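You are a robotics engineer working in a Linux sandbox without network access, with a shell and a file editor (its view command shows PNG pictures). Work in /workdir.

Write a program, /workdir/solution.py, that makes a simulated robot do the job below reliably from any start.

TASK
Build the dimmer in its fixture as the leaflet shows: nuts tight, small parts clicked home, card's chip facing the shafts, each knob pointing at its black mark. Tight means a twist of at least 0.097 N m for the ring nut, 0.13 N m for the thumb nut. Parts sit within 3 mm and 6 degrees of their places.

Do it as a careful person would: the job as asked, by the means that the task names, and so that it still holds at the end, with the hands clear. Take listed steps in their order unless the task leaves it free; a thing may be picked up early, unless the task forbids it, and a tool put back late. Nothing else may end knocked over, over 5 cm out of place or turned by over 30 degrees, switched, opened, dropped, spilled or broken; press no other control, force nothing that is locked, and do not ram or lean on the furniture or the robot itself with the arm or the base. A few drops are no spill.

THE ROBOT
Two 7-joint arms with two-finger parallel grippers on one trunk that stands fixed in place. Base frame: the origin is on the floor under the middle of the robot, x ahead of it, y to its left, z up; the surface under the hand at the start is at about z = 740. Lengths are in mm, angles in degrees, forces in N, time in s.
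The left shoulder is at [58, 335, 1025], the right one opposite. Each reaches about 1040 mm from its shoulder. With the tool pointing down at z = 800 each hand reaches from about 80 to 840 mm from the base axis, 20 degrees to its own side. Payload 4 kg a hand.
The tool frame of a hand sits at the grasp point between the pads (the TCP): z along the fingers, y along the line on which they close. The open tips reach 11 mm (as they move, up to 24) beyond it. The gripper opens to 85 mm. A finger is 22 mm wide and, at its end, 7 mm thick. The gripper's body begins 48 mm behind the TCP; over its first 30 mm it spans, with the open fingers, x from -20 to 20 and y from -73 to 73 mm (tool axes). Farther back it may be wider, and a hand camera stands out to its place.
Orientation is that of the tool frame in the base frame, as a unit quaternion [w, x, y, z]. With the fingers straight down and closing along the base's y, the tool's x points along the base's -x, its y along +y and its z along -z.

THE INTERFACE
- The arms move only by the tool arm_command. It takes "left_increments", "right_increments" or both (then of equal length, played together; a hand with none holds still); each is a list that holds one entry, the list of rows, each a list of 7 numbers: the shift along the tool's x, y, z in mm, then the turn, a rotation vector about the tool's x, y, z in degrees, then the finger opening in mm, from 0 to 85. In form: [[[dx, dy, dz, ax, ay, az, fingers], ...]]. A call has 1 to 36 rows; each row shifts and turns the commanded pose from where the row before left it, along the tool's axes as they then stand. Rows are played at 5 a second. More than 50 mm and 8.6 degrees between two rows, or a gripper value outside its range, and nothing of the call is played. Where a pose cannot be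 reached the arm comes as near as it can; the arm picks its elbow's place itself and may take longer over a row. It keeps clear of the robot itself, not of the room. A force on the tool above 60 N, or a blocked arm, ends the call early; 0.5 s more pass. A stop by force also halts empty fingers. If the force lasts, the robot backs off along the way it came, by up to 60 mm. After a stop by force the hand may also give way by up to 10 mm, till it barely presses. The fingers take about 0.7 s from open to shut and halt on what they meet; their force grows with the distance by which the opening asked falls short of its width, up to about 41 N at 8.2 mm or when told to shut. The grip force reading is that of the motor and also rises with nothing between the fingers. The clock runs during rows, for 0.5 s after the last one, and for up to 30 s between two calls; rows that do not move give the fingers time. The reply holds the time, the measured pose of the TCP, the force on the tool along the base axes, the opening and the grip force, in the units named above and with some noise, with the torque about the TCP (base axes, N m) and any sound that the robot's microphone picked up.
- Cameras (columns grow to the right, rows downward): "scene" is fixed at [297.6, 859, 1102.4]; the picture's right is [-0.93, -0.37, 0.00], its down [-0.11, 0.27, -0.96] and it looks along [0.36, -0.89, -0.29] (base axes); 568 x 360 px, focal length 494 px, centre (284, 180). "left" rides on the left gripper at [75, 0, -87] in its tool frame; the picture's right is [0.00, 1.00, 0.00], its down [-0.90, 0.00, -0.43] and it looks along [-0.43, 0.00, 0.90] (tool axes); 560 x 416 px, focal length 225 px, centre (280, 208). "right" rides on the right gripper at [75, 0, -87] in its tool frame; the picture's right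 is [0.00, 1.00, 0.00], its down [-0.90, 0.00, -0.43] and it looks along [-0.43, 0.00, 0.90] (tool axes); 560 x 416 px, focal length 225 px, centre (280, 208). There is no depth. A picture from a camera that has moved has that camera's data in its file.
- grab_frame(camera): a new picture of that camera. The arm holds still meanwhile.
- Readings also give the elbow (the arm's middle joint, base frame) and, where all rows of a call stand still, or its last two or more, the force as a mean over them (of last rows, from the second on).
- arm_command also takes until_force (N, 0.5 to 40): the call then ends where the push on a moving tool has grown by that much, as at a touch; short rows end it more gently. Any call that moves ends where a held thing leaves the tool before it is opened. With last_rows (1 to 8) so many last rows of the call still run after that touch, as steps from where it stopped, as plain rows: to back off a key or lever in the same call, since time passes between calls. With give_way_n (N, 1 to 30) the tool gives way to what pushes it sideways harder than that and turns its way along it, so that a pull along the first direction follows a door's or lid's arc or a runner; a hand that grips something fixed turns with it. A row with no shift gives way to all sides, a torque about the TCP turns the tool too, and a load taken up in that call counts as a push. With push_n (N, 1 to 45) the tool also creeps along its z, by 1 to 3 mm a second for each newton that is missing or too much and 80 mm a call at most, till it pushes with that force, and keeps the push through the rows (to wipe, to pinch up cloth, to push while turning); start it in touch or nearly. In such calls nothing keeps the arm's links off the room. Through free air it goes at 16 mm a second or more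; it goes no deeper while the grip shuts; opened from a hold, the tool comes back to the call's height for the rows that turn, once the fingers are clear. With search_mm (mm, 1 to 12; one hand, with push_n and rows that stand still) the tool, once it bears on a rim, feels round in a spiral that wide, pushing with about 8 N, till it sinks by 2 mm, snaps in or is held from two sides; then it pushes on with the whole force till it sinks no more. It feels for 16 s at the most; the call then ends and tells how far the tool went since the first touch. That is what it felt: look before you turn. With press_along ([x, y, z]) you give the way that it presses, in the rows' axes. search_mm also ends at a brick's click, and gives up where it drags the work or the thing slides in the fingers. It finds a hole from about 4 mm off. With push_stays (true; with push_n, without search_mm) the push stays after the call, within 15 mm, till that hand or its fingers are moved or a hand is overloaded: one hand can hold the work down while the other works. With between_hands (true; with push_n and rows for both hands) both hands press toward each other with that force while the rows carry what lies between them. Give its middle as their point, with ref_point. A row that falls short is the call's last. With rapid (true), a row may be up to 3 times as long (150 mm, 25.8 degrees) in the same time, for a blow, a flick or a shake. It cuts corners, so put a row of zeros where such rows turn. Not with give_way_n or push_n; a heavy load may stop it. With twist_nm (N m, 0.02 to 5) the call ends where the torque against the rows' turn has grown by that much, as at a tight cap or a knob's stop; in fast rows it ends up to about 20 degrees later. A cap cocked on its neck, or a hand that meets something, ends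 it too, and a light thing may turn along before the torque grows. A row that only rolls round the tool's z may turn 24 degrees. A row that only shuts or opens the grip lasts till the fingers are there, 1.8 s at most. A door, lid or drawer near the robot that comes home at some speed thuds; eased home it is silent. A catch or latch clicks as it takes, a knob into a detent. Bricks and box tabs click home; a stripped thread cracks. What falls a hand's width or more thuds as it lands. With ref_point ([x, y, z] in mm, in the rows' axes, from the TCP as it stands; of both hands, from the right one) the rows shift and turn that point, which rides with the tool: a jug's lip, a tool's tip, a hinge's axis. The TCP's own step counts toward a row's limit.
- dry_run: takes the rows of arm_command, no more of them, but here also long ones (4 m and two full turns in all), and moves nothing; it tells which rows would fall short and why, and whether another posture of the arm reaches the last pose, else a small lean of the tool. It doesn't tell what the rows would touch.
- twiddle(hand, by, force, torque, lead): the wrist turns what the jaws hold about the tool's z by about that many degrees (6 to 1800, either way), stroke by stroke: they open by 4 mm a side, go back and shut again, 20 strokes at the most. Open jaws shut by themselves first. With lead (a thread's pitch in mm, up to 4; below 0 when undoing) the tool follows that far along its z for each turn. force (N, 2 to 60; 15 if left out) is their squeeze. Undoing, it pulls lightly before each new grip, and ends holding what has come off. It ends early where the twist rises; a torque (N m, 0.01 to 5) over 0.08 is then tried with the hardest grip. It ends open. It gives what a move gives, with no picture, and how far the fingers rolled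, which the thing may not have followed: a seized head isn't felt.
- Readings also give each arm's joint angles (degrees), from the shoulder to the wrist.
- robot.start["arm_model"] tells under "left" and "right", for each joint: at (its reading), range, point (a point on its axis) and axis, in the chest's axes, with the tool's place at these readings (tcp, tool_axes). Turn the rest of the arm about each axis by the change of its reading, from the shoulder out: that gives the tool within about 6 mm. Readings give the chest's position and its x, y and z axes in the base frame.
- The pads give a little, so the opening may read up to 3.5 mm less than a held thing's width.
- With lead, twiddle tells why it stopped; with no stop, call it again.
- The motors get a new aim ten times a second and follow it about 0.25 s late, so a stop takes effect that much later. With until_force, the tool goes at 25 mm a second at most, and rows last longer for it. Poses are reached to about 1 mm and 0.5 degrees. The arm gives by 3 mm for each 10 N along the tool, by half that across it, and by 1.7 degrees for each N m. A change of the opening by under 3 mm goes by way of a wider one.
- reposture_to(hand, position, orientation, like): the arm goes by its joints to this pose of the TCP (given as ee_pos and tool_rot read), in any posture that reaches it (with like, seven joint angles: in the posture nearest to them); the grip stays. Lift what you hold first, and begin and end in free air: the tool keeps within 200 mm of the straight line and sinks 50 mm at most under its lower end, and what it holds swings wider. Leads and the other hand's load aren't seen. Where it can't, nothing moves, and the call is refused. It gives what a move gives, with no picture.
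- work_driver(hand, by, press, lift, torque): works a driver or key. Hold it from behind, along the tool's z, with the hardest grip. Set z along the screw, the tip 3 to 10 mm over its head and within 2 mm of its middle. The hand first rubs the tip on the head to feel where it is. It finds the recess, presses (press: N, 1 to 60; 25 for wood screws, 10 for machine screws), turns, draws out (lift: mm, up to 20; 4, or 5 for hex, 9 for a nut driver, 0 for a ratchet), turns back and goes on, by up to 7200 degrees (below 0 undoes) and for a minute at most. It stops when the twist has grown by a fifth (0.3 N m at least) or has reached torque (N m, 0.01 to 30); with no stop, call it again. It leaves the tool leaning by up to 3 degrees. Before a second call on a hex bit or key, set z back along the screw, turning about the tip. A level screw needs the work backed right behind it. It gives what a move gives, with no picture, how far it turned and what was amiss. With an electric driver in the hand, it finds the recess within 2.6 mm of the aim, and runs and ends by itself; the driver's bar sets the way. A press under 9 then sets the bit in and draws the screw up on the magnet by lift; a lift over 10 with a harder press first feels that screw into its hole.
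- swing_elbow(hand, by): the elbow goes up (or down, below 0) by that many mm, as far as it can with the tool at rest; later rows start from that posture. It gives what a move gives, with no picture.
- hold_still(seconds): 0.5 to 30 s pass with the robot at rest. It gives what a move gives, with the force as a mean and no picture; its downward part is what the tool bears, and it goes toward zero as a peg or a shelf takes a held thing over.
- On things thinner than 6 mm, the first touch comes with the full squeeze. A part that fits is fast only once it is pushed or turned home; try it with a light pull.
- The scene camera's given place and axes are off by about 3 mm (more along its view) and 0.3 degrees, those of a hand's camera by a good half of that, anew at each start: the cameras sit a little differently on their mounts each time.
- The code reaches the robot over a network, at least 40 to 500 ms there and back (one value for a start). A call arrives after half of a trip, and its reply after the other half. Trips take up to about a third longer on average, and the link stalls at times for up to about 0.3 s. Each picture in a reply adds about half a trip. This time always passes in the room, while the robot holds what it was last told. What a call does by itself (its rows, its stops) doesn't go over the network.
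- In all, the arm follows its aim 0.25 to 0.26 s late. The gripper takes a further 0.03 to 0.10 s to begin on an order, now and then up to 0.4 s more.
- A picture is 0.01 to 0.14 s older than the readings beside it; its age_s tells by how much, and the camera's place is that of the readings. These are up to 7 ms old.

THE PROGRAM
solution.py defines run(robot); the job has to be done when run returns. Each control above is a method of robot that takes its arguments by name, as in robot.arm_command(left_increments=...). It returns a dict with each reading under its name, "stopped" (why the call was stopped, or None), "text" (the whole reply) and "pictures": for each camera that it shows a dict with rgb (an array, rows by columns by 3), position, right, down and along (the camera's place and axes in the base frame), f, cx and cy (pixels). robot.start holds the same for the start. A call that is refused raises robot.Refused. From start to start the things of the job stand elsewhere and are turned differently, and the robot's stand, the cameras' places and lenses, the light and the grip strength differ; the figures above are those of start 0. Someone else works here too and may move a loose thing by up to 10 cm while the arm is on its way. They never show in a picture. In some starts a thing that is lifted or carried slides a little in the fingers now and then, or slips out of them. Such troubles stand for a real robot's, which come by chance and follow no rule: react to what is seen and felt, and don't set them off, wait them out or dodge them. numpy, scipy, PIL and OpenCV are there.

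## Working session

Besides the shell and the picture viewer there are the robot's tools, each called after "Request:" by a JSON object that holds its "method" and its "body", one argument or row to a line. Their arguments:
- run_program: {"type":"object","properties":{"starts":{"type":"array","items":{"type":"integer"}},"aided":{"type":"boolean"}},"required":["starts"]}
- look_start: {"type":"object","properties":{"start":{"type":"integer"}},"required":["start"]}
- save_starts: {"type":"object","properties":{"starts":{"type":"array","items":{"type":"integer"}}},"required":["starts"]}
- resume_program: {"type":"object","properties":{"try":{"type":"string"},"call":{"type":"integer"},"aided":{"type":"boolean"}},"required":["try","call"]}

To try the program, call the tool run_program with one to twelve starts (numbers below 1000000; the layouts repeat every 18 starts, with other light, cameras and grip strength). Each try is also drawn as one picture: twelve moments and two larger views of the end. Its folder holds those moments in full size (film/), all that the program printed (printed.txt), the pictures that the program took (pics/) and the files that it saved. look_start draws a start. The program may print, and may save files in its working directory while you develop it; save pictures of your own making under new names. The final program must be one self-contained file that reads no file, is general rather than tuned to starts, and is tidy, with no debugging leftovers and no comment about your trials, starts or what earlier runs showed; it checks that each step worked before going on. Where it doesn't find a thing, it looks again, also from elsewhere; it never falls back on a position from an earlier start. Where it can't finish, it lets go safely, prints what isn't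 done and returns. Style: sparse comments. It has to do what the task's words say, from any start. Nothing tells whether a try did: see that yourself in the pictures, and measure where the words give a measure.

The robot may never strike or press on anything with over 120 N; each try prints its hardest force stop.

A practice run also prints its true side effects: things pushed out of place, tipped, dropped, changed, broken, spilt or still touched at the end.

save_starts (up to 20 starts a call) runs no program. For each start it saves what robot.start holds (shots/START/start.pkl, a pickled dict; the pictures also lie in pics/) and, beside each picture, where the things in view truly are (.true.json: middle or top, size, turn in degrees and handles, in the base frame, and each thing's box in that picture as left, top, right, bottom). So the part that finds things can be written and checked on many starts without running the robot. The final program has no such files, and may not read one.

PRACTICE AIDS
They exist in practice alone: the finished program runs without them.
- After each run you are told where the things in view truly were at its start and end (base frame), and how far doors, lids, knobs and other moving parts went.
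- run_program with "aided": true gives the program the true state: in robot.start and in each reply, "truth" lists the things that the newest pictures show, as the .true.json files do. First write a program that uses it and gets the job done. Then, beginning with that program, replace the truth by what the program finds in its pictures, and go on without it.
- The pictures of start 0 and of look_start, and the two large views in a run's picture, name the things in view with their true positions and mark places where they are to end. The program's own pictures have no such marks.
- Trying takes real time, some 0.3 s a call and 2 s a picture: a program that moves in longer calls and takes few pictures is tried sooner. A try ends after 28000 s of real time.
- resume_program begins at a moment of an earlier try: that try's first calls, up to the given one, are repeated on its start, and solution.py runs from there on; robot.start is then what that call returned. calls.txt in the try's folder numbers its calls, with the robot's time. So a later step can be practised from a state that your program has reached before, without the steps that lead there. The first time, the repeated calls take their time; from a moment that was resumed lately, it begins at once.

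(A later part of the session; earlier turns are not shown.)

```bash
cd /workdir && cat src/c_vision.py src/d_plan.py
```

```text
# ---------------------------------------------------------------- pictures

HUES = {"red": (-28, 35, 0.25), "orange": (-62, -28, 0.25), "yellow": (-108, -62, 0.14), "green": (-168, -108, 0.2),
        "blue": (95, 138, 0.3), "bench": (138, 185, 0.16)}
LABEL = {name: k for k, name in enumerate(["other", "pale", "dark", "hidden", *HUES])}


def coloured(labels, colours):
    return np.isin(labels, [LABEL[name] for name in colours])


def camera_pose(picture):
    u, _, vt = np.linalg.svd(np.stack([picture["right"], picture["down"], picture["along"]], 1))
    return pose(picture["position"], u @ vt)


class Eye:
    """A hand's camera: its given mount, and how it truly sits and magnifies."""

    def __init__(self, picture, tool):
        self.mounts = [inv(tool) @ camera_pose(picture)]
        self.errors = np.zeros(7)

    @property
    def mount(self):
        turns = [rotvec(inv(self.mounts[0]) @ T) for T in self.mounts]
        return pose(np.median([T[:3, 3] for T in self.mounts], 0), self.mounts[0][:3, :3] @ rot(np.median(turns, 0)))


class View:
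    def __init__(self, eye, picture, opening=None):
        self.eye, self.rgb, self.opening, self.on_hand = eye, picture["rgb"], opening, opening is not None
        self.given, self.given_f = camera_pose(picture), picture["f"]
        self.centre = np.array([picture["cx"], picture["cy"]]) - 0.5
        self.tool = self.given @ inv(eye.mount)
        self.size = np.array(self.rgb.shape[1::-1])

    @property
    def camera(self):
        return self.given @ pose(self.eye.errors[:3], rot(self.eye.errors[3:6]))

    @property
    def f(self):
        return self.given_f * (1 + self.eye.errors[6] / 100)

    def smooth(self):
        return cv2.GaussianBlur(self.rgb.astype(np.float32), (0, 0), 0.6)

    def edges(self):
        """For eight directions, how clearly (0 to 255) an edge runs across it at each pixel."""
        gx, gy = (cv2.Sobel(self.smooth, cv2.CV_32F, k, 1 - k, scale=1 / 8) for k in (1, 0))
        xx, xy, yy = (gx * gx).sum(2), (gx * gy).sum(2), (gy * gy).sum(2)
        steep = [np.sqrt(np.maximum(xx * c * c + xy * 2 * c * s + yy * s * s, 0))
                 for c, s in around(np.arange(8) * 22.5)[:, :2].astype(np.float32)]
        return np.stack([cv2.GaussianBlur(255 * np.maximum(steep[k] - steep[k - 4], 0) / (steep[k] + 8), (0, 0), 0.8)
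                         .astype(np.uint8) for k in range(8)])

    def labels(self):
        """The colour class of each pixel, with the light's cast taken from the blue bench."""
        r, g, b = cv2.split(np.log(self.smooth + 8))
        red, blue = r - g, b - g
        bench = (abs(red + 0.37) < 0.13) & (abs(blue - 0.21) < 0.1) & (g > 4.2)
        if bench.sum() > 3000:
            red, blue = red - 0.35 - np.median(red[bench]), blue + 0.21 - np.median(blue[bench])
        hue, strength = np.degrees(np.arctan2(blue, red)), np.hypot(red, blue)
        labels = np.where(strength < 0.14, LABEL["pale"], 0).astype(np.uint8)
        for name, (low, high, least) in HUES.items():
            labels[((hue - low) % 360 < high - low) & (strength > least)] = LABEL[name]
        labels[(labels == LABEL["bench"]) & (blue > 0.37)] = LABEL["blue"]
        labels[self.smooth.max(2) < np.where(coloured(labels, ("red", "green", "blue")), 20, 42)] = LABEL["dark"]
        for box in gripper(round(self.opening)).boxes[:-2] if self.on_hand else ():
            corners = self.project(apply(self.tool, box[:3] + CORNERS * (box[3:] + 0.5)))
            cv2.fillConvexPoly(labels, cv2.convexHull(np.rint(corners).astype(np.int32)), LABEL["hidden"])
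        return labels

    def holes(self):
        """Small dark spots with light all round them."""
        light = self.smooth.max(2)
        round_ = cv2.getStructuringElement(cv2.MORPH_ELLIPSE, (21, 21))
        return (light < 0.5 * cv2.morphologyEx(light, cv2.MORPH_CLOSE, round_)) & (self.labels != LABEL["hidden"])

    def project(self, P):
        Q = apply(inv(self.camera), P)
        return self.centre + self.f * Q[..., :2] / np.maximum(Q[..., 2:], 1)

    def colour(self, P):
        u = self.project(P).astype(np.float32)
        return cv2.remap(self.smooth, u.reshape(1, -1, 2), None, cv2.INTER_LINEAR).reshape(P.shape)

    def meets(self, pixels, z):
        """Where the rays through these pixels reach the height z."""
        q = (np.asarray(pixels, float) - self.centre) / self.f
        rays = np.concatenate([q, np.ones(q.shape[:-1] + (1,))], -1) @ self.camera[:3, :3].T
        return self.camera[:3, 3] + rays * (z - self.camera[2, 3]) / np.minimum(rays[..., 2:], -1e-3)

    def shows(self, P, others=(), margin=0.7):
        """Which points lie in the picture, hidden neither by the hand nor by the other things."""
        u, eye = self.project(P), self.camera[:3, 3]
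        ok = ((u > 4) & (u < self.size - 5)).all(1)
        hand = [(gripper(round(self.opening)), self.tool, margin)] if self.on_hand else []
        for shape, T, grown in hand + [(*other, -0.35) for other in others]:
            ok &= ~shape.hides(apply(inv(T), eye), apply(inv(T), P), grown)
        return ok

    def visible(self, shape, T, others=()):
        """The shape's edge points in sight, their pixels and the edges' normals in the picture."""
        P = apply(T, shape.outline(apply(inv(T), self.camera[:3, 3])))
        ok = self.shows(P, [(shape, T), *others])
        P, u = P[ok], self.project(P[ok])
        along = unit(self.project(P + 0.1 * shape.tangents[ok] @ T[:3, :3].T) - u)
        return P, u, along[:, ::-1] * (-1, 1)

    def match(self, shape, T, reach, others=()):
        """For each edge point: how it moves the edge in the picture, how far off the found edge is, its weight."""
        P, u, normal = self.visible(shape, T, others)
        if not len(P):
            return P, P, np.zeros(0), np.zeros(0)
        s = np.arange(-reach - 1, reach + 1.01, 0.25)
        profile = 0
        for k in (-1, 0, 1):
            q = ((u + k * normal[:, ::-1] * (1, -1))[:, None] + s[:, None] * normal[:, None]).astype(np.float32)
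            profile = profile + cv2.remap(self.smooth, q[..., 0], q[..., 1], cv2.INTER_CUBIC,
                                          borderMode=cv2.BORDER_REPLICATE) / 3
        steep, s = np.linalg.norm(profile[:, 4:] - profile[:, :-4], axis=2), s[3:-3]
        a, b, c = steep[:, :-2], steep[:, 1:-1], steep[:, 2:]
        score = b * ((b >= a) & (b > c)) * np.exp(-0.85 * (s / reach) ** 2)
        best = np.arange(len(P)), score.argmax(1)
        off = s[best[1]] + 0.125 * (a - c)[best] / np.minimum((a - 2 * b + c)[best], -1e-6)
        weight = np.clip((b[best] - 3) / 17, 0, 1) * (score[best] > 0)
        slope = np.stack([((self.project(P + 0.01 * axis) - u) * normal).sum(1) * 100 for axis in (X, Y, Z)], 1)
        return P, slope, np.clip(off, -reach, reach), weight


def motion_rows(frame, P, slope):
    """How shifts and turns in this frame move the edges."""
    P, slope = apply(inv(frame), P), slope @ frame[:3, :3]
    return np.hstack([slope, np.radians(cross(P, slope))])


def robust_step(J, off, weight, x, loose, reach):
    prior, step = 0.25 / (np.asarray(loose, float) + 1e-4) ** 2, np.zeros(len(x))
    for k in range(8):
        w = weight / (1 + ((J @ step - off) / (reach * (0.6 if k < 2 else 0.25))) ** 2)
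        step = np.linalg.solve(J.T @ (J * w[:, None]) + np.diag(prior), J.T @ (w * off) - prior * x)
    return step


def support(shape, T, views, others=()):
    """The share of the edge points in sight that lie on an edge, and their number."""
    found = [view.match(shape, T, 2.0, others)[2:] for view in views]
    off, weight = map(np.concatenate, zip(*found))
    return (np.minimum(3 * weight, 1) * np.exp(-off ** 2)).sum() / (len(off) + len(shape.points) / 16), len(off)


STANDING = (20, 20, 0, 0, 0, 20)


def fit(shape, T, views, loose=STANDING, reaches=(3, 2.5, 2, 1.5, 1.5), frame=None, others=(), start=None):
    """Moves the shape onto the pictures' edges; loose tells how freely it may shift and turn in the frame."""
    frame = T if frame is None else frame
    first = np.eye(4) if start is None else inv(frame) @ start @ inv(T) @ frame
    x = np.concatenate([first[:3, 3], rotvec(first)])
    for reach in reaches:
        moved = frame @ pose(x[:3], rot(x[3:]))
        P, slope, off, weight = map(np.concatenate, zip(*[view.match(shape, moved @ inv(frame) @ T, reach, others)
                                                          for view in views]))
        x += robust_step(motion_rows(pose(moved[:3, 3], frame[:3, :3]), P, slope), off, weight, x, loose, reach)
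    return frame @ pose(x[:3], rot(x[3:])) @ inv(frame) @ T


def grid(span, step, axes=(X, Y)):
    ticks = np.arange(-int(span / step), int(span / step) + 1) * step
    return np.array(list(itertools.product(ticks, repeat=len(axes)))) @ np.array(axes)


def sweep(shape, poses, shifts, views, others=()):
    """The shifted pose whose edges the pictures show best, and its score."""
    best = -1.0, poses[0]
    for T in poses:
        total, count = np.zeros(len(shifts)), 4
        for view in views:
            P, _, normal = view.visible(shape, T, others)
            thin = len(P) // 250 + 1
            u = np.rint(view.project(P[::thin] + shifts[:, None])).astype(int).clip(0, view.size - 1)
            way = np.rint(heading(normal[::thin].T) / 22.5).astype(int) % 8
            total += view.edges[way, u[..., 1], u[..., 0]].sum(1) * (thin / 255)
            count += len(P)
        if total.max() / count > best[0]:
            best = total.max() / count, shifted(T, shifts[total.argmax()])
    return best[1], best[0]


def turned(T, angles):
    return [pose(T[:3, 3], rot(Z * a) @ T[:3, :3]) for a in angles]


def calibrate(eye, T, views, others=()):
    """Finds the camera's errors and the fixture's pose together, from views on all sides of it."""
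    first, x = T, np.concatenate([np.zeros(6), eye.errors])
    loose = (10, 10, 3, 0.05, 0.05, 3, 2, 2, 2, 0.4, 0.4, 0.4, 1)
    for reach in (5, 4, 3, 3, 2, 2, 1.5, 1.5, 1.5):
        rows = []
        for view in views:
            P, slope, off, weight = view.match(FIXTURE, T, reach, others)
            Q = apply(inv(view.camera), P)
            zoom = ((slope @ view.camera[:3, :2]) * Q[:, :2]).sum(1) / 100
            rows.append((np.column_stack([motion_rows(T, P, slope), -motion_rows(view.camera, P, slope), zoom]),
                         off, weight))
        x += robust_step(*map(np.concatenate, zip(*rows)), x, loose, reach)
        T, eye.errors = first @ pose(x[:3], rot(x[3:6])), x[6:].copy()
    return T


# ---------------------------------------------------------------- parts and grips

@dataclasses.dataclass(eq=False)
class Grip:
    """The tool's pose in a part's frame, and the part's width there."""
    tool: np.ndarray
    width: float
    cost: float


def grips(places, width, bite, floor, yaws, lean=40, cost=0.0):
    """Grips whose finger tips reach down to bite at the part's axis, and nowhere under floor."""
    found = []
    for (x, y), yaw, pitch in itertools.product(places, yaws, range(-lean, lean + 1, 5)):
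        R = rot(Z * yaw) @ FLIP @ rot(Y * pitch)
        along = np.clip((bite + 1 - floor) / (abs(R[2, 0]) + 1e-6), 5, 11)
        tip = np.array([x, y, max(bite, floor + along * abs(R[2, 0]))]) + (11 - along) * np.sign(R[2, 0]) * R[:, 0]
        found.append(Grip(pose(tip - tip_depth(width) * R[:, 2], R), width, cost + abs(pitch) / 5))
    return found


def clearance(P, others, enough=8.0):
    """The least distance from the points to these things, up to enough."""
    least = enough
    for shape, T in others:
        Q = apply(inv(T), P)
        Q = Q[((Q > shape.bounds[0] - enough) & (Q < shape.bounds[1] + enough)).all(1)]
        if len(Q):
            least = min(least, shape.distance(Q).min())
    return least


def room(shape, T, others, enough=8.0):
    """The least distance between a shape and these things, up to enough."""
    near = [(other, U) for other, U in others
            if np.linalg.norm(T[:2, 3] - U[:2, 3]) < other.radius + shape.radius + enough]
    if not near:
        return enough
    theirs = np.vstack([apply(U, other.skin) for other, U in near])
    return min(clearance(apply(T, shape.skin), near, enough), clearance(theirs, [(shape, T)], enough))


@dataclasses.dataclass(eq=False)
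class Kind:
    """A sort of part. It looks the same after a turn by period (0 if round); face is the piece that shows its colours.

    falls lists the ways in which it can lie, as (tilt, turn about its own axis); stub is how much of its lower end
    a hand may hold while the other hand takes it.
    """
    name: str
    shape: Shape
    colours: tuple
    period: int = 0
    grips: list = ()
    falls: tuple = ()
    stub: float = 0.0
    face: Shape = None
    bore: float = 0.0

    @property
    def large(self):
        return self.shape.radius > 50

    def rests(self):
        """Its poses on a floor, upright first."""
        found = []
        for tilt, turn in ((0, 0), *self.falls):
            R = rot(Y * tilt) @ rot(Z * turn)
            P = self.shape.skin @ R.T
            found.append(pose((-(P[:, 0].min() + P[:, 0].max()) / 2 * (tilt > 0), 0, -P[:, 2].min()), R))
        return found


@dataclasses.dataclass(eq=False)
class Thing:
    kind: Kind
    pose: np.ndarray
    score: float = 1.0
    fall: int = 0

    def __iter__(self):
        return iter((self.kind.shape, self.pose))

    @property
    def at(self):
        return self.pose[:3, 3]

    @property
    def rest(self):
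        return self.kind.rests[self.fall]

    @property
    def ground(self):
        """The level frame on the floor under it."""
        return self.pose @ inv(self.rest)

    @property
    def lies(self):
        return self.rest[2, 2] < 0.5


ROUND, AXIS = range(0, 360, 15), [(0, 0)]
SIDE, OVER = (90, 0), (180, 0)
fixture_kind = Kind("fixture", FIXTURE, ("orange",), 180)
tray_kind = Kind("tray", TRAY, ("pale",), 360)
board_kind = Kind("board", BOARD, ("green",), 360, [
    grip for y in CHANNELS.values() for yaw in ROUND if abs(wrap(2 * yaw)) >= 90
    for grip in grips([(SHAFT_X, y)], 16.5, 13.5, 13.5, [yaw], cost=abs(y) / 10 + 2 - abs(wrap(2 * yaw)) / 90)])
cover_kind = Kind("cover", COVER, ("pale",), 360, [
    grip for y in range(-40, 41, 20) for grip in grips([(0, y)], 58, 8, 4, (90, 270), cost=abs(y) / 3)])
relay_kind = Kind("relay", RELAY, ("blue",), 180, [
    grip for x, width, yaw, cost in ((0, 19, 0, 0), (-5, 19, 0, 2.5), (5, 19, 0, 2.5), (0, 15, 90, 2))
    for up in (0, 2) for grip in grips([(x, 0)], width, 10.5 + up, 9.5 + up, (yaw, yaw + 180), cost=cost + up)],
    (SIDE, (90, 90), OVER), 7)
card_kind = Kind("card", CARD, ("red",), 360, [
    grip for bite in (11, 13) for grip in grips([(-1, 0)], 3.6, bite, bite - 1, (90, 270), cost=bite - 11)],
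    (SIDE, (90, 180)), 7)
fuse_kind = Kind("fuse", FUSE, ("pale", "other"), 180, [
    grip for x in (0, -5, 5) for grip in grips([(x, 0)], 32, -2.2, -3.2, (0, 180), 40 - 6 * abs(x), abs(x) / 2)])
thumb_kind = Kind("thumb nut", THUMB_NUT, ("yellow", "orange"), 0, grips(AXIS, 17.6, 4.5, 1, ROUND),
                  ((47, 0), SIDE, OVER), 3.2, bore=2.6)
ring_kind = Kind("ring nut", RING_NUT, ("pale", "dark"), 0, grips(AXIS, 14.6, 2, 1, ROUND), (SIDE,), 3,
                 Shape().cylinder(0, 0, 7.3, 8.8, 9), 3.7)
lens_kinds = {colour: Kind(colour + " lens", LENS, (colour,), 0, grips(AXIS, 12, 7.4, 6.8, ROUND, 35), (SIDE, OVER),
                           4.5, DOME) for colour in CHANNELS}
knob_kinds = {colour: Kind(colour + " knob", KNOB, (colour,), 0, grips(AXIS, 20.4, 6, 1.5, ROUND), (SIDE, OVER), 6)
              for colour in CHANNELS}
NUTS = (thumb_kind, ring_kind)
SMALL = [relay_kind, *NUTS, *lens_kinds.values(), *knob_kinds.values()]
SPARE, RELEASE = 9.0, 4.5


def on_floor(thing, choices):
    return [Grip(inv(thing.rest) @ grip.tool, grip.width, grip.cost) for grip in choices]


def tip_height(thing):
    """How near the floor the finger tips go to pick up a fallen part; for the thin card they touch it."""
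    return -1.0 if thing.kind is card_kind else 1.0


def rough_grips(thing):
    """For moving a part to a better place."""
    kind = thing.kind
    if thing.lies:
        length, width, _ = np.ptp(apply(thing.rest, kind.shape.skin), axis=0)
        low = tip_height(thing)
        return on_floor(thing, grips(AXIS, width, low, low, (0, 180)) + grips(AXIS, length, low, low, (90, 270), cost=3))
    if kind.shape is LENS:
        return grips(AXIS, 12, 4, 1, ROUND, 45)
    if kind is relay_kind:
        return grips(AXIS, 19, 6, 2, (0, 180), 45) + grips(AXIS, 15, 6, 2, (90, 270), 45)
    if kind is not cover_kind:
        return kind.grips
    found = []
    for y, roll in itertools.product(range(-100, 101, 25), (0, -3, 3, -6, 6, -10, 10, -15, 15)):
        for grip in grips([(0, y)], 58, 3, 2, (90, 270), 65, abs(y) / 10 + abs(roll) * 1.3):
            tip = apply(grip.tool, Z * tip_depth(58))
            rolled = pose(tip + Z * abs(roll) * 0.68, rot(Y * roll)) @ pose(-tip) @ grip.tool
            found.append(Grip(rolled, grip.width, grip.cost))
    return found


def stub_grips(thing):
    """Grips on the lower end of a fallen part, which leave its top free for the other hand."""
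    kind, rest = thing.kind, thing.rest
    width = np.ptp(apply(rest, kind.shape.skin[kind.shape.skin[:, 2] <= kind.stub])[:, 1])
    if rest[2, 2] > -0.5:
        low = tip_height(thing)
        return on_floor(thing, grips([apply(rest, Z * (kind.stub - 11))[:2]], width, low, low, (0, 180), 0))
    low = rest[2, 3] - kind.stub
    leaning = grips(AXIS, width, low, low, range(0, 360, kind.period or 45), 15)
    return on_floor(thing, [grip for grip in leaning if grip.cost == 3])


def high_grips(kind, hold):
    """Grips that stay above the stub in the other hand; those that shut the same way as that hand come first."""
    found = []
    for grip in kind.grips:
        if kind is card_kind or grip.cost == 0:
            low = apply(grip.tool, gripper(round(grip.width)).boxes[0, :3] + CORNERS * (11, 0, 19))[:, 2].min()
            across = 1 - abs(grip.tool[:3, 1] @ hold.tool[:3, 1])
            found.append(Grip(shifted(grip.tool, Z * max(kind.stub + 2.4 - low, 0)), grip.width, grip.cost + 3 * across))
    return found


def posture_cost(arm, tool, opening, others):
    """How awkward it is to work at this pose, and to come down to it."""
    inward, hand = -arm.side * (tool[1, 3] - arm.fixture[1, 3]), gripper(round(opening))
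    if inward > 220 or not arm.reaches(tool) or apply(tool, hand.skin)[:, 2].min() < arm.fixture[2, 3] - 1.5:
        return np.inf
    gap = room(hand, tool, others, 5.0)
    return ((5 - gap) ** 2 / 2 + 30 * (gap < 0.3) + max(inward, 0) / 100 + max(arm.stretch(tool) - 715, 0) / 10
            + (max(abs(arm.wrist_angles(tool)[1]) - 100, 0) / 30) ** 2)


@dataclasses.dataclass
class Plan:
    """Who grips a part how, and where it goes; then is the other hand's share."""
    cost: float = 60.0
    arm: Arm = None
    grip: Grip = None
    goal: np.ndarray = None
    then: "Plan" = None


def choose(arms, choices, T, goals, here, there):
    """The cheapest plan for taking a part from T to one of the goals."""
    best, known = Plan(), {}
    for grip, arm in itertools.product(sorted(choices, key=lambda grip: grip.cost), arms):
        if grip.cost >= best.cost:
            break
        cost = grip.cost + posture_cost(arm, T @ grip.tool, grip.width + SPARE, here)
        if cost < best.cost:
            yaw = arm.split(T @ grip.tool)[1]
            for goal, tool in zip(goals, np.array(goals) @ grip.tool):
                key = arm, (tool.round(1) + 0).tobytes()
                if key not in known:
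                    known[key] = posture_cost(arm, tool, grip.width + RELEASE, there), arm.split(tool)[1]
                total = cost + known[key][0] + abs(known[key][1] - yaw) / 200
                if total < best.cost:
                    best = Plan(total, arm, grip, goal)
    return best
```

```bash
cd /workdir && cat src/e_find.py
```

```text
# ---------------------------------------------------------------- finding things

CELL = 4.0


def seen_from_above(views, colours, middle, height):
    """A grid of points at this height over the bench, and the share of views in which each has these colours."""
    P = middle + np.stack([*np.mgrid[-100:101, -140:141] * CELL, np.full((201, 281), height)], 2)
    total, seen = np.zeros((2, *P.shape[:2]), np.float32)
    for view in views:
        u = view.project(P).astype(np.float32)
        labels = cv2.remap(view.labels, u, None, cv2.INTER_NEAREST, borderValue=LABEL["hidden"])
        total += coloured(labels, colours)
        seen += labels != LABEL["hidden"]
    return P, np.where(seen > 0, total / np.maximum(seen, 1), 0.25).astype(np.float32)


def slab_guesses(kind, views, middle, count):
    """Poses at which a large part's top face fits the colours seen from above."""
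    _, _, z, hx, hy, hz = kind.shape.boxes[0]
    P, chart = seen_from_above(views, kind.colours, middle, z + hz)
    n = int((np.hypot(hx, hy) + 12) / CELL)
    Q = np.stack([*np.mgrid[-n:n + 1, -n:n + 1] * CELL, np.zeros((2 * n + 1, 2 * n + 1))], 2)
    yaws, scores = np.arange(-88, 92, 4), []
    for yaw in yaws:
        out = abs(Q @ rot(Z * yaw))[..., :2] - (hx, hy)
        face = (out.max(2) < 0) & (out.max(2) > (-12 if kind is fixture_kind else -hx))
        bands = [(abs(out[..., k] - 8) < 5) & (out[..., 1 - k] < 0) for k in (0, 1)]
        scores.append(np.minimum(*[cv2.filter2D(chart, -1, np.float32(face / face.sum() - band / band.sum()))
                                   for band in bands]))
    best, yaw = np.max(scores, 0), yaws[np.argmax(scores, 0)]
    for _ in range(count):
        peak = np.unravel_index(best.argmax(), best.shape)
        if best[peak] > 0.2:
            yield flat(*P[peak][:2], middle[2], yaw[peak]), best[peak]
        best[np.linalg.norm(P - P[peak], axis=2) < 70] = 0


def settle_on(thing, views, others=(), span=5.0, turn=3.0):
    """The part nearby on the same floor, as its edges show it."""
    kind, angles = thing.kind, np.arange(-turn, turn + 0.1, 1.5 if thing.kind.large else 6)
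    poses = [T @ thing.rest for T in turned(thing.ground, angles)]
    T, _ = sweep(kind.shape, poses, grid(span, max(span / 6, 0.6)), views, others)
    T = fit(kind.shape, T, views, frame=T @ inv(thing.rest), others=others)
    return Thing(kind, T, support(kind.shape, T, views, others)[0], thing.fall)


def find_large(kind, views, middle, others=()):
    found = []
    for T, _ in slab_guesses(kind, views, middle, 4):
        if clearance(apply(T, [(0, 0, 1)]), others) > 0:
            near = [view for view in views if view.shows(apply(T, kind.shape.points[::5])).mean() > 0.2]
            found += [settle_on(Thing(kind, guess), near, others, 12, 4.5) for guess in turned(T, (0, 180)) if near]
        if found and max(thing.score for thing in found) > 0.6:
            break
    return max(found, key=lambda thing: thing.score, default=None)


def floor_under(p, table, others):
    """The height of the bench at p, or of the large thing that lies there."""
    heights = [table]
    for shape, T in others:
        x, y, _ = apply(inv(T), p)
        heights += [T[2, 3] + z + hz for bx, by, z, hx, hy, hz in shape.boxes
                    if hx > 20 and abs(x - bx) < hx and abs(y - by) < hy]
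    return max(heights)


def silhouette(view, kind, T, bench_around=False):
    """The share of the part's colours on its face, less that just outside its outline; None if too little shows."""
    corners = view.project(apply(T, kind.shape.skin))
    low, high = np.floor(corners.min(0) - 6).astype(int), np.ceil(corners.max(0) + 7).astype(int)
    if (low < -6).any() or (high > view.size + 6).any():
        return None
    low, high = np.maximum(low, 0), np.minimum(high, view.size)
    labels = view.labels[low[1]:high[1], low[0]:high[0]]

    def paint(solids):
        mask = np.zeros(labels.shape, np.uint8)
        for P in solids:
            u = np.rint(8 * (view.project(apply(T, P)) - low)).astype(np.int32)
            cv2.fillConvexPoly(mask, cv2.convexHull(u), 1, shift=3)
        return mask

    whole, upright = paint(kind.shape.solids), T[2, 2] > 0.9
    face = paint(kind.face.solids) if kind.face and upright else whole
    inside = cv2.erode(face, None) > paint([bore(kind)] if kind.bore and upright else [])
    band = cv2.dilate(whole, None, iterations=3) > cv2.dilate(whole, None)
    clear, own = labels != LABEL["hidden"], coloured(labels, kind.colours)
    if (inside & clear).sum() <= 0.7 * inside.sum() or not (band & clear).any():
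        return None
    ground = (labels[band & clear] == LABEL["bench"]).mean() if bench_around else 1
    return (own[inside & clear].mean() - own[band & clear].mean()) * min(0.6 + ground, 1)


def bore(kind):
    return kind.bore * around(ROUND) + Z * kind.shape.bounds[1][2]


def hull(pixels):
    """The middle and the area of the pixels' convex hull."""
    m = cv2.moments(cv2.convexHull(pixels.astype(np.float32)))
    return np.array([m["m10"], m["m01"]]) / (m["m00"] + 1e-9), m["m00"]


def blobs(mask):
    mask = cv2.morphologyEx(mask.astype(np.uint8), cv2.MORPH_OPEN, np.ones((2, 2), np.uint8))
    contours = cv2.findContours(mask, cv2.RETR_LIST, cv2.CHAIN_APPROX_SIMPLE)[0]
    return [hull(contour - 0.5) for contour in contours if cv2.contourArea(contour, True) < -2]


def on_bench(p, middle):
    return abs(p[0] - middle[0]) < 400 and abs(p[1] - middle[1]) < 560


def small_guesses(kind, view, middle, others):
    """Poses at which a blob of the part's colour, or a nut's dark hole, has about the right size."""
    signs = [(shape.skin, coloured(view.labels, kind.colours)) for shape in (kind.shape, kind.face) if shape]
    if kind.bore:
        signs.append((bore(kind), view.holes))
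    low = [thing for thing in others if thing.kind in (fixture_kind, tray_kind)]
    for P, mask in signs:
        for pixel, area in blobs(mask):
            p = view.meets(pixel, middle[2] + P[:, 2].mean())
            if on_bench(p, middle):
                T = flat(*p[:2], floor_under(p, middle[2], low))
                centre, expected = hull(view.project(apply(T, P)))
                if 0.35 * expected < area < 1.8 * expected:
                    yield shifted(T, p - view.meets(centre, p[2]))


def hole_light(view, kind, T):
    """The brightness of the middle of a part's top, as a share of that around it."""
    top = Z * kind.shape.skin[:, 2].max()
    middle, rim = (view.colour(apply(T, top + r * around(np.arange(0, 360, 30)))).sum(1) for r in (1.0, 5.6))
    return middle.mean() / (np.median(rim) + 1)


def pointer(view, T):
    """The heading of the white line on a knob's top, and how clearly it stands out."""
    radii, across = np.arange(2.0, 8.3, 0.5), np.arange(-2.5, 2.6, 0.25)
    angles = np.arange(0, 360, 4)
    white = view.colour(apply(T, Z * 18.3 + radii[:, None, None] * around(angles))).min(2)
    ground, along = np.median(white), np.percentile(white, 35, axis=0)
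    angle, aside = angles[white.mean(0).argmax()], 0.0
    for _ in range(3):
        out, side = around([angle, angle + 90])
        P = Z * 18.3 + radii[:, None, None] * out + (across + aside)[:, None] * side
        strip = view.colour(apply(T, P)).min(2) - ground
        weight = np.maximum(strip - 0.4 * strip.max(1, keepdims=True), 1e-3)
        slope, aside = np.polyfit(radii, aside + (weight * across).sum(1) / weight.sum(1), 1)
        angle += np.degrees(slope)
    return heading(T[:3, :3] @ around(angle)), (along.max() - ground) / (along.max() + 1)


def gloss(view, T):
    """How brightly the lights are mirrored in a lens's dome."""
    P = grid(4.6, 0.4)
    white = view.colour(apply(T, Z * 16.5 + P[np.linalg.norm(P, axis=1) < 4.6])).min(1)
    return np.percentile(white, 96) - np.percentile(white, 30)


def sighting(kind, view, T, table, others):
    """The part near T in this view, scored by outline, edges and marks."""
    if kind.period:
        thing = settle_on(Thing(kind, T), [view], others, 1.5, 90)
    else:
        T = fit(kind.shape, T, [view], (20, 20, 0, 0, 0, 0), (2, 1.5, 1.5), others=others)
        thing = Thing(kind, T, support(kind.shape, T, [view], others)[0])
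    thing.score = (silhouette(view, kind, thing.pose, T[2, 3] < table + 1) or 0) * min(0.3 + thing.score, 1)
    if (hole_light(view, kind, thing.pose) < 0.6) != (kind in NUTS):
        thing.score *= 0.4
    if kind.shape in (KNOB, RELAY):
        angle, clearly = pointer(view, thing.pose)
        if (clearly > 0.2) != (kind.shape is KNOB):
            thing.score *= 0.6
        if kind.shape is KNOB:
            thing.pose = flat(*thing.at, angle)
    if kind.shape is LENS and gloss(view, thing.pose) < 45:
        thing.score *= 0.69
    return thing


def distinct(things, least):
    kept = []
    for thing in sorted(things, key=lambda thing: -thing.score):
        if thing.score > least and all(apart(thing.ground, other.ground) > 12 for other in kept):
            kept.append(thing)
    return kept


def find_small(views, middle, others, near=lambda p: True):
    """The small parts that stand upright in these views, the surest first; near tells which places count."""
    found = []
    for kind, view in itertools.product(SMALL, views):
        for T in small_guesses(kind, view, middle, others):
            if not near(T[:3, 3]):
                continue
            free = all(clearance(apply(T, [Z * (10 if other.kind is tray_kind and kind.shape is LENS else 4)]), [other]) > 3
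                       for other in others)
            in_sight = view.shows(apply(T, [Z * kind.shape.bounds[1][2]]), others)[0]
            if free and in_sight and (silhouette(view, kind, T) or 0) > 0.3:
                thing = sighting(kind, view, T, middle[2], others)
                agree = [silhouette(second, kind, thing.pose) for second in views if second is not view
                         and second.shows(apply(thing.pose, kind.shape.skin), others).mean() > 0.8]
                agree = [share for share in agree if share is not None]
                thing.score *= np.clip(0.6 + np.mean(agree), 0.6, 1) if agree else 0.95
                found.append(thing)
    return distinct(found, 0.45)


def fallen_guesses(kind, view, middle, others, near):
    """For each blob of the part's colour and each way to lie, the pose that fills the blob best."""
    levels = {middle[2], *[T[2, 3] + z + hz for shape, T in others for _, _, z, hx, _, hz in shape.boxes if hx > 20]}
    for pixel, area in blobs(coloured(view.labels, kind.colours)):
        for level in sorted(levels, reverse=True):
            p = view.meets(pixel, level + 4)
            if floor_under(p, middle[2], others) >= level:
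                break
        for fall, rest in enumerate(kind.rests if near(p) else ()):
            found = []
            for yaw in range(0, 360, 20 if kind.period or abs(rest[2, 2]) < 0.9 else 360):
                T = flat(*p[:2], level, yaw) @ rest
                centre, expected = hull(view.project(apply(T, kind.shape.skin)))
                if not 0.25 * expected < area < 2.5 * expected:
                    break
                T = shifted(T, p - view.meets(centre, p[2]))
                found.append(Thing(kind, T, silhouette(view, kind, T) or 0, fall))
            best = max(found, key=lambda thing: thing.score, default=None)
            if best and best.score > 0.3:
                yield best
                yield Thing(kind, turned(best.ground, [180])[0] @ rest, best.score, fall)


def judge(thing, views, others):
    """Scores a part by how well its outline, edges and marks agree with the views."""
    kind, T, upright = thing.kind, thing.pose, thing.ground
    shares = [share for share in (silhouette(view, kind, T) for view in views) if share is not None]
    thing.score = np.mean(shares) * min(0.3 + support(kind.shape, T, views, others)[0], 1) if shares else 0.0
    if kind.shape is KNOB and abs(T[2, 2]) > 0.9:
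        angle, clearly = max((pointer(view, upright) for view in views), key=lambda reading: reading[1])
        thing.score *= 1 if (clearly > 0.3) == (not thing.fall) else 0.6
        thing.pose = T if thing.fall else flat(*thing.at, angle)
    return thing


def find_fallen(kind, views, middle, others, near):
    """Parts of this kind however they lie, the surest first; near tells which places count."""
    guesses = [thing for view in views for thing in fallen_guesses(kind, view, middle, others, near)]
    found = []
    for guess in sorted(guesses, key=lambda thing: -thing.score)[:40]:
        seeing = [view for view in views if view.shows(apply(guess.pose, kind.shape.skin) + Z, others).mean() > 0.7]
        if seeing:
            found.append(judge(settle_on(guess, seeing, others, 2.5, 12), seeing, others))
    return distinct(found, 0.3)
```

```bash
cd /workdir && sed -n 1,340p src/f_job.py
```

```text
# ---------------------------------------------------------------- the job

@dataclasses.dataclass(eq=False)
class Step:
    """A part and its seat on the base part; rim is the height over the seat at which it first can touch."""
    name: str
    kind: Kind
    base: Kind
    seat: np.ndarray
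    rim: float
    push: float = 0.0
    thread: float = 0.0
    pitch: float = 0.0
    torque: float = 0.0

    @property
    def top(self):
        return self.kind.shape.bounds[1][2]


MARK = 135.0
CLICKS = ("snap", "click")
STEPS = [
    Step("board", board_kind, fixture_kind, flat(0, 0, 20), 7),
    Step("relay", relay_kind, board_kind, flat(13, 40, 2.5), 4.5, push=18),
    Step("card", card_kind, board_kind, flat(13, 0, 2), 5.3, push=14),
    Step("fuse", fuse_kind, board_kind, flat(13, -40.6, 9.5), 6.5, push=26),
    Step("cover", cover_kind, fixture_kind, flat(0, 0, 14), 55),
    *[Step(f"{side} thumb nut", thumb_kind, fixture_kind, flat(0, y, 44), 13, thread=4.8, pitch=0.8, torque=0.13)
      for side, y in (("left", STUD_Y), ("right", -STUD_Y))],
    *[Step(f"ring nut of the {colour} channel", ring_kind, board_kind, flat(SHAFT_X, y, 24), 25,
           thread=5.4, pitch=0.9, torque=0.097) for colour, y in CHANNELS.items()],
    *[Step(f"{colour} lens", lens_kinds[colour], cover_kind, flat(LENS_X, y, 24), 6, push=12)
      for colour, y in CHANNELS.items()],
    *[Step(f"{colour} knob", knob_kinds[colour], board_kind, flat(SHAFT_X, y, 35, MARK), 14, push=15)
      for colour, y in CHANNELS.items()],
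]
IN_TRAY = {card_kind: flat(25, 45, 4), fuse_kind: flat(24.5, -45, 15.3)}
# Places to look from, beside the fixture: x, y outward, height, yaw, lean.
STATIONS = [(-50, 215, 160, 10, 0), (50, 215, 150, 179, 25), (-95, 125, 160, -15, 0), (70, 335, 150, 170, 25),
            (-75, 345, 160, 35, 0), (70, 125, 150, 190, 30)]
FIXTURE_VIEWS = [(30, 50, 95, 0, 30), (20, 50, 110, 0, 0), (-10, 40, 110, 90, 0), (-30, 50, 110, 179, 12)]
PARK = (-120, 400, 160, 170, 0)
BENCH = np.array([600.0, 0.0, 740.0])


def top(thing):
    return apply(thing.pose, thing.kind.shape.skin)[:, 2].max()


class Job:
    def __init__(self, robot):
        self.robot = robot
        self.arms = [Arm(robot, name) for name in ("left", "right")]
        self.middle = BENCH
        self.built, self.loose, self.views = [Thing(fixture_kind, np.eye(4))], [], []
        self.in_tray, self.dismissed = set(IN_TRAY), []
        self.placed, self.wary, self.rolled = False, False, 0.0

    # ------------------------------------------------------------ moving

    def assembly(self, arm):
        return [Thing(thing.kind, arm.fixture @ thing.pose) for thing in self.built]

    @property
    def frame(self):
        """The fixture's pose for planning; each arm has its own, which differs a little."""
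        return self.arms[0].fixture

    def heard(self, *sounds):
        return any(sound in arm.sounds for arm in self.arms for sound in sounds)

    def listen_anew(self):
        for arm in self.arms:
            arm.sounds = ""

    def other(self, arm):
        return self.arms[arm is self.arms[0]]

    def handiest(self, T):
        """The arm to work at this pose in the fixture's frame, and the place as that arm has it."""
        def cost(arm):
            tool = downward(apply(arm.fixture, T[:3, 3]) + Z * 25)
            return max(arm.stretch(tool), 715) + apart(arm.now, tool) / 100

        arm = min(self.arms, key=cost)
        return arm, apply(arm.fixture, T[:3, 3])

    def station(self, arm, x, y, height, yaw, lean):
        return arm.eased(downward(self.middle + (x, y * arm.side, height), yaw * arm.side, lean))

    def headroom(self, arm, T, P):
        """How far the tool has to rise from T for its points P to pass over everything."""
        P = apply(T, P)
        least = 86 if not arm.load else 24 if any(thing.kind is cover_kind for thing in self.built) else 34
        rise = self.middle[2] + least - P[:, 2].min()
        for thing in self.assembly(arm) + self.loose if arm.load else ():
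            Q, (low, high) = apply(inv(thing.ground), P), thing.kind.shape.bounds
            over = ((Q > low - 22) & (Q < high + 22))[:, :2].all(1)
            if over.any():
                rise = max(rise, top(thing) + 12 - P[over, 2].min())
        return rise

    def route(self, arm, target):
        """Up, across at a safe height and down again, keeping away from the leaflet behind the fixture."""
        corners = []
        if apart(arm.aim, target) > 60:
            corners = [shifted(T, -X * max(T[0, 3] - self.middle[0] - 40, 0)) for T in (arm.aim, target)]
        path = arm.path([*corners, target], 17 if arm.load else 28)
        P = gripper(round(max(arm.width, arm.fingers))).skin[::3]
        if arm.load:
            P = np.vstack([P, apply(arm.load.pose, arm.load.kind.shape.skin)])
        heights = np.array([T[2, 3] + self.headroom(arm, arm.eased(T, REACH + 2), P) for T in path])
        steps = abs(np.subtract.outer(*[np.arange(len(path))] * 2))
        heights = (heights - 12 * np.maximum(steps - 1, 0)).max(1)
        if not arm.load:
            heights = np.maximum(heights, [T[2, 3] for T in path])
        return [arm.eased(pose((*T[:2, 3], z), T[:3, :3]), REACH + 2) for T, z in zip(path, heights)]

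    def travel(self, arm, target, fingers=None):
        """Takes the tool to the target, or with a load to a place above it; the other hand keeps away."""
        other = self.other(arm)
        if apart(other.now, self.station(other, *PARK)) > 40:
            self.travel_alone(other, self.station(other, *PARK))
        self.travel_alone(arm, target, fingers)

    def travel_alone(self, arm, target, fingers=None):
        way = self.route(arm, target)
        reply = arm.go(*way, *[target] * (not arm.load), fingers=fingers, speed=21 if arm.load else 32, rest=3)
        self.check_grip(arm)
        if reply["stopped"] or apart(arm.now, target) > 12:
            raise Trouble(f"the {arm.name} hand did not get to its place: {reply['stopped']}")

    def both_to(self, station):
        moves = {}
        for arm in self.arms:
            target = self.station(arm, *station)
            moves[arm] = arm.rows(self.route(arm, target) + [target], 85)
        together(moves, rest=3)

    # ------------------------------------------------------------ looking

    def find_fixture(self):
        pictures = self.robot.start["pictures"]
        views = [View(arm.eye, pictures[arm.name], arm.width) for arm in self.arms]
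        views.append(View(Eye(pictures["scene"], np.eye(4)), pictures["scene"]))
        for station in STATIONS:
            for T, _ in slab_guesses(fixture_kind, views, BENCH, 1):
                self.middle = T[:3, 3]
                if all(self.calibrate(arm, T) for arm in self.arms):
                    self.middle = np.mean([arm.fixture[:3, 3] for arm in self.arms], 0)
                    return
            self.middle = BENCH
            self.both_to(station)
            views = views[-4:] + [arm.look() for arm in self.arms]
        raise Trouble("the fixture was not found")

    def calibrate(self, arm, T):
        views = []
        for station in FIXTURE_VIEWS:
            self.travel(arm, self.station(arm, *station))
            views.append(arm.look())
        arm.eye.errors = np.zeros(7)
        arm.fixture = calibrate(arm.eye, sweep(FIXTURE, turned(T, range(-4, 5, 2)), grid(10, 1.5), views)[0], views)
        return support(FIXTURE, arm.fixture, views)[0] > 0.55

    def large(self, arm):
        return self.assembly(arm) + [thing for thing in self.loose if thing.kind.large]

    def survey(self, wanted):
        """Looks over the bench from one pair of places after another, till a part of this kind is seen."""
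        self.loose, self.views, seen = [], [], []
        for k in range(0, len(STATIONS), 2):
            views = []
            for station in STATIONS[k:k + 2]:
                self.both_to(station)
                views += [arm.look() for arm in self.arms]
            for kind in (tray_kind, cover_kind, board_kind):
                if all(thing.kind is not kind for thing in self.built + self.loose):
                    found = find_large(kind, views, self.middle, self.large(self.arms[0]))
                    self.loose += [found] if found and found.score > 0.45 else []
            self.note(find_small(views, self.middle, self.large(self.arms[0])))
            self.views, seen = self.views or views, seen + views
            if not self.candidates(wanted) and not wanted.large:
                self.note(self.fallen(wanted, seen, lambda p: on_bench(p, self.middle)))
            if self.candidates(wanted):
                return
        self.in_tray, self.dismissed = set(IN_TRAY), []
        raise Trouble(f"no {wanted.name} was found")

    def fallen(self, kind, views, near):
        """Parts of this kind in any position, where nothing else is known to stand."""
        arm = self.arms[0]
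        taken = [thing for thing in self.assembly(arm) + self.loose if not thing.kind.large and thing.score > 0.75]

        def vacant(p):
            return near(p) and clearance(p[None], taken) > 3

        return find_fallen(kind, views, self.middle, self.large(arm), vacant)

    def note(self, things):
        self.loose = [old for old in self.loose if old.kind.large
                      or all(apart(old.ground, new.ground) > 12 for new in things)] + things

    def candidates(self, kind):
        if kind in self.in_tray:
            return [Thing(kind, thing.pose @ IN_TRAY[kind]) for thing in self.loose if thing.kind is tray_kind]
        return [thing for thing in self.loose if thing.kind is kind and thing.score > 0.5
                and all(apart(thing.pose, T) > 20 for T in self.dismissed)]

    def look_round(self, arm, p, height=75):
        """Pictures of the place p from up to three sides."""
        for yaw in (180, 110, 250):
            tool = arm.eased(downward(p + Z * height, arm.bearing(p) + yaw))
            self.travel(arm, arm.eased(shifted(tool, unit(tool[:3, 0] * (1, 1, 0)) * -25)), 85)
            yield arm.look()

    def look_closely(self, arm, thing):
        """Renews what is known of the things around the part, and returns it as it now stands."""
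        kind, view = thing.kind, arm.look()
        in_tray = kind in self.in_tray
        for old in [old for old in self.loose if old.kind.large and apart(old.pose, thing.pose) < 100]:
            self.loose.remove(old)
            needed = old.kind is (tray_kind if in_tray else kind)
            new = settle_on(old, [view], self.large(arm))
            if new.score < 0.5 and needed:
                new = find_large(old.kind, [view], self.middle, self.large(arm))
            self.loose += [new] if new and new.score > 0.45 else [] if needed else [old]
        self.loose = [other for other in self.loose if other is not thing]

        def near(p):
            return np.linalg.norm(p[:2] - thing.at[:2]) < 150

        def nearest():
            found = [new for new in self.candidates(kind) if near(new.at)]
            return min(found, key=lambda new: apart(new.pose, thing.pose), default=None)

        self.note(find_small([view], self.middle, self.large(arm), near))
        seen = nearest()
        if in_tray and seen and kind is card_kind and (silhouette(view, kind, seen.pose) or 0) < 0.3:
            self.in_tray.discard(kind)
            in_tray = seen = None
        if not in_tray and not kind.large and (seen is None or seen.score < 0.7 or thing.fall or self.wary):
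            self.loose = [other for other in self.loose if other is not seen]
            self.note(self.fallen(kind, [view, *self.look_round(arm, (seen or thing).at)], near))
            seen = nearest()
        return seen

    # ------------------------------------------------------------ planning

    def obstacles(self, thing=None):
        return self.assembly(self.arms[0]) + [other for other in self.loose if other is not thing]

    def meeting(self, taker, hold):
        """The part's pose for a handover: both hands lean alike, each from its own side, above everything."""
        half = between(hold.tool[:3, 2], -Z) / 2
        ways = [rot(X * -half * taker.side) @ Z, rot(X * half * taker.side) @ -Z]
        R = Rotation.align_vectors(ways, [Z, hold.tool[:3, 2]])[0].as_matrix()
        low = apply(pose(R=R) @ hold.tool, gripper(round(hold.width)).skin)[:, 2].min()
        return pose((np.clip(self.middle[0] - 110, 480, 560), self.middle[1], self.middle[2] + 90 - low), R)

    def plan(self, thing, goals, before=None):
        """How to bring the part to one of the goals; one that lies goes from hand to hand."""
        kind, here = thing.kind, self.obstacles(before or thing)
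        fixed = [part for part in self.assembly(self.arms[0]) if (kind, part.kind) != (fuse_kind, card_kind)]
        if not thing.lies:
            return choose(self.arms, kind.grips, thing.pose, goals, here, fixed)
        best = Plan()
        for giver, hold in itertools.product(self.arms, stub_grips(thing)):
            taker, opening = self.other(giver), hold.width + SPARE
            T = self.meeting(taker, hold)
            cost = hold.cost + posture_cost(giver, thing.pose @ hold.tool, opening, here)
            if cost < best.cost and giver.reaches(T @ hold.tool):
                ends = goals if kind is card_kind else turned(pose(T[:3, 3]), range(0, 360, 90))
                then = choose([taker], high_grips(kind, hold), T, ends, [(gripper(round(hold.width)), T @ hold.tool)],
                              fixed)
                if cost + then.cost < best.cost:
                    best = Plan(cost + then.cost, giver, hold, T, then)
        return best

    def free_spots(self, thing):
        """Level poses on the bench at which the survey showed nothing but bench, the handiest first."""
        low, high = thing.kind.shape.bounds if thing.kind.large else np.outer((-1, 1), (22, 22, 0))
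        P = np.array(list(itertools.product(np.arange(low[0] - 16, high[0] + 20, 8),
                                            np.arange(low[1] - 16, high[1] + 20, 8), [0])))
        cells, share = seen_from_above(self.views, ("bench",), self.middle, 0)
        free = (share > 0.3) | (thing.kind.shape.distance(apply(inv(thing.pose), cells.reshape(-1, 3))) < 6).reshape(
            share.shape)
        spots, large = [], thing.kind.large
        for x, y, yaw in itertools.product(range(-180, 161, 20), range(-400, 381, 20), range(0, 180, 15 if large else 45)):
            T = flat(*self.middle + (x, y, 0), yaw)
            i, j = np.rint((apply(T, P) - cells[0, 0])[:, :2].T / CELL).astype(int)
            if free[i.clip(0, free.shape[0] - 1), j.clip(0, free.shape[1] - 1)].all():
                spots += turned(T, (0, 180))
        near = thing.pose if large else pose(self.middle - X * 110)
        spots.sort(key=lambda T: apart(T, near) + 5 * max(
            min(np.linalg.norm((T[:3, 3] - arm.shoulder)[:2]) for arm in self.arms) - 640, 0))
        alike = 25 if thing.kind.period or thing.lies or thing.kind.shape is KNOB else 180
        kept = []
        for T in spots:
            if len(kept) < 60 and all(apart(T, U) > 50 or between(T[:3, 0], U[:3, 0]) > alike for U in kept):
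                kept.append(T)
                yield T

    def plan_stop(self, thing, goals):
        """A plan for setting the part down where it can be gripped anew."""
        rough, here, best = rough_grips(thing), self.obstacles(thing), Plan()
        fall = thing.fall if thing.lies else 0
        for tried, spot in enumerate(self.free_spots(thing)):
            there = Thing(thing.kind, spot @ thing.kind.rests[fall], fall=fall)
            if self.plan(there, goals, thing).cost < 18:
                plan = choose(self.arms, rough, thing.pose, [there.pose], here, here)
                best = min(best, plan, key=lambda plan: plan.cost)
            if best.cost < 12 + tried / 2:
                break
        return best

    # ------------------------------------------------------------ fetching

    def fetch(self, kind, goals):
        """Picks up a part of this kind with a grip that suits one of the goals; returns that plan."""
        for _ in range(9):
            if not self.candidates(kind):
                self.survey(kind)
            thing = min(self.candidates(kind), key=lambda thing: apart(thing.pose, goals[0])
                        - 2000 * min(thing.score, 0.7) + 500 * thing.lies)
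            plan = direct = self.plan(thing, goals)
            if plan.cost > 25 and kind not in self.in_tray:
                plan = min(plan, self.plan_stop(thing, goals), key=lambda plan: plan.cost)
            if plan.arm is None:
                self.dismissed.append(thing.pose)
                raise Trouble(f"the {kind.name} is out of reach")
            arm, seen = plan.arm, self.approach(plan, thing)
            if seen is None:
                continue
            self.take(arm, seen, plan.grip)
            if plan.then:
                arm = self.hand_over(plan)
```

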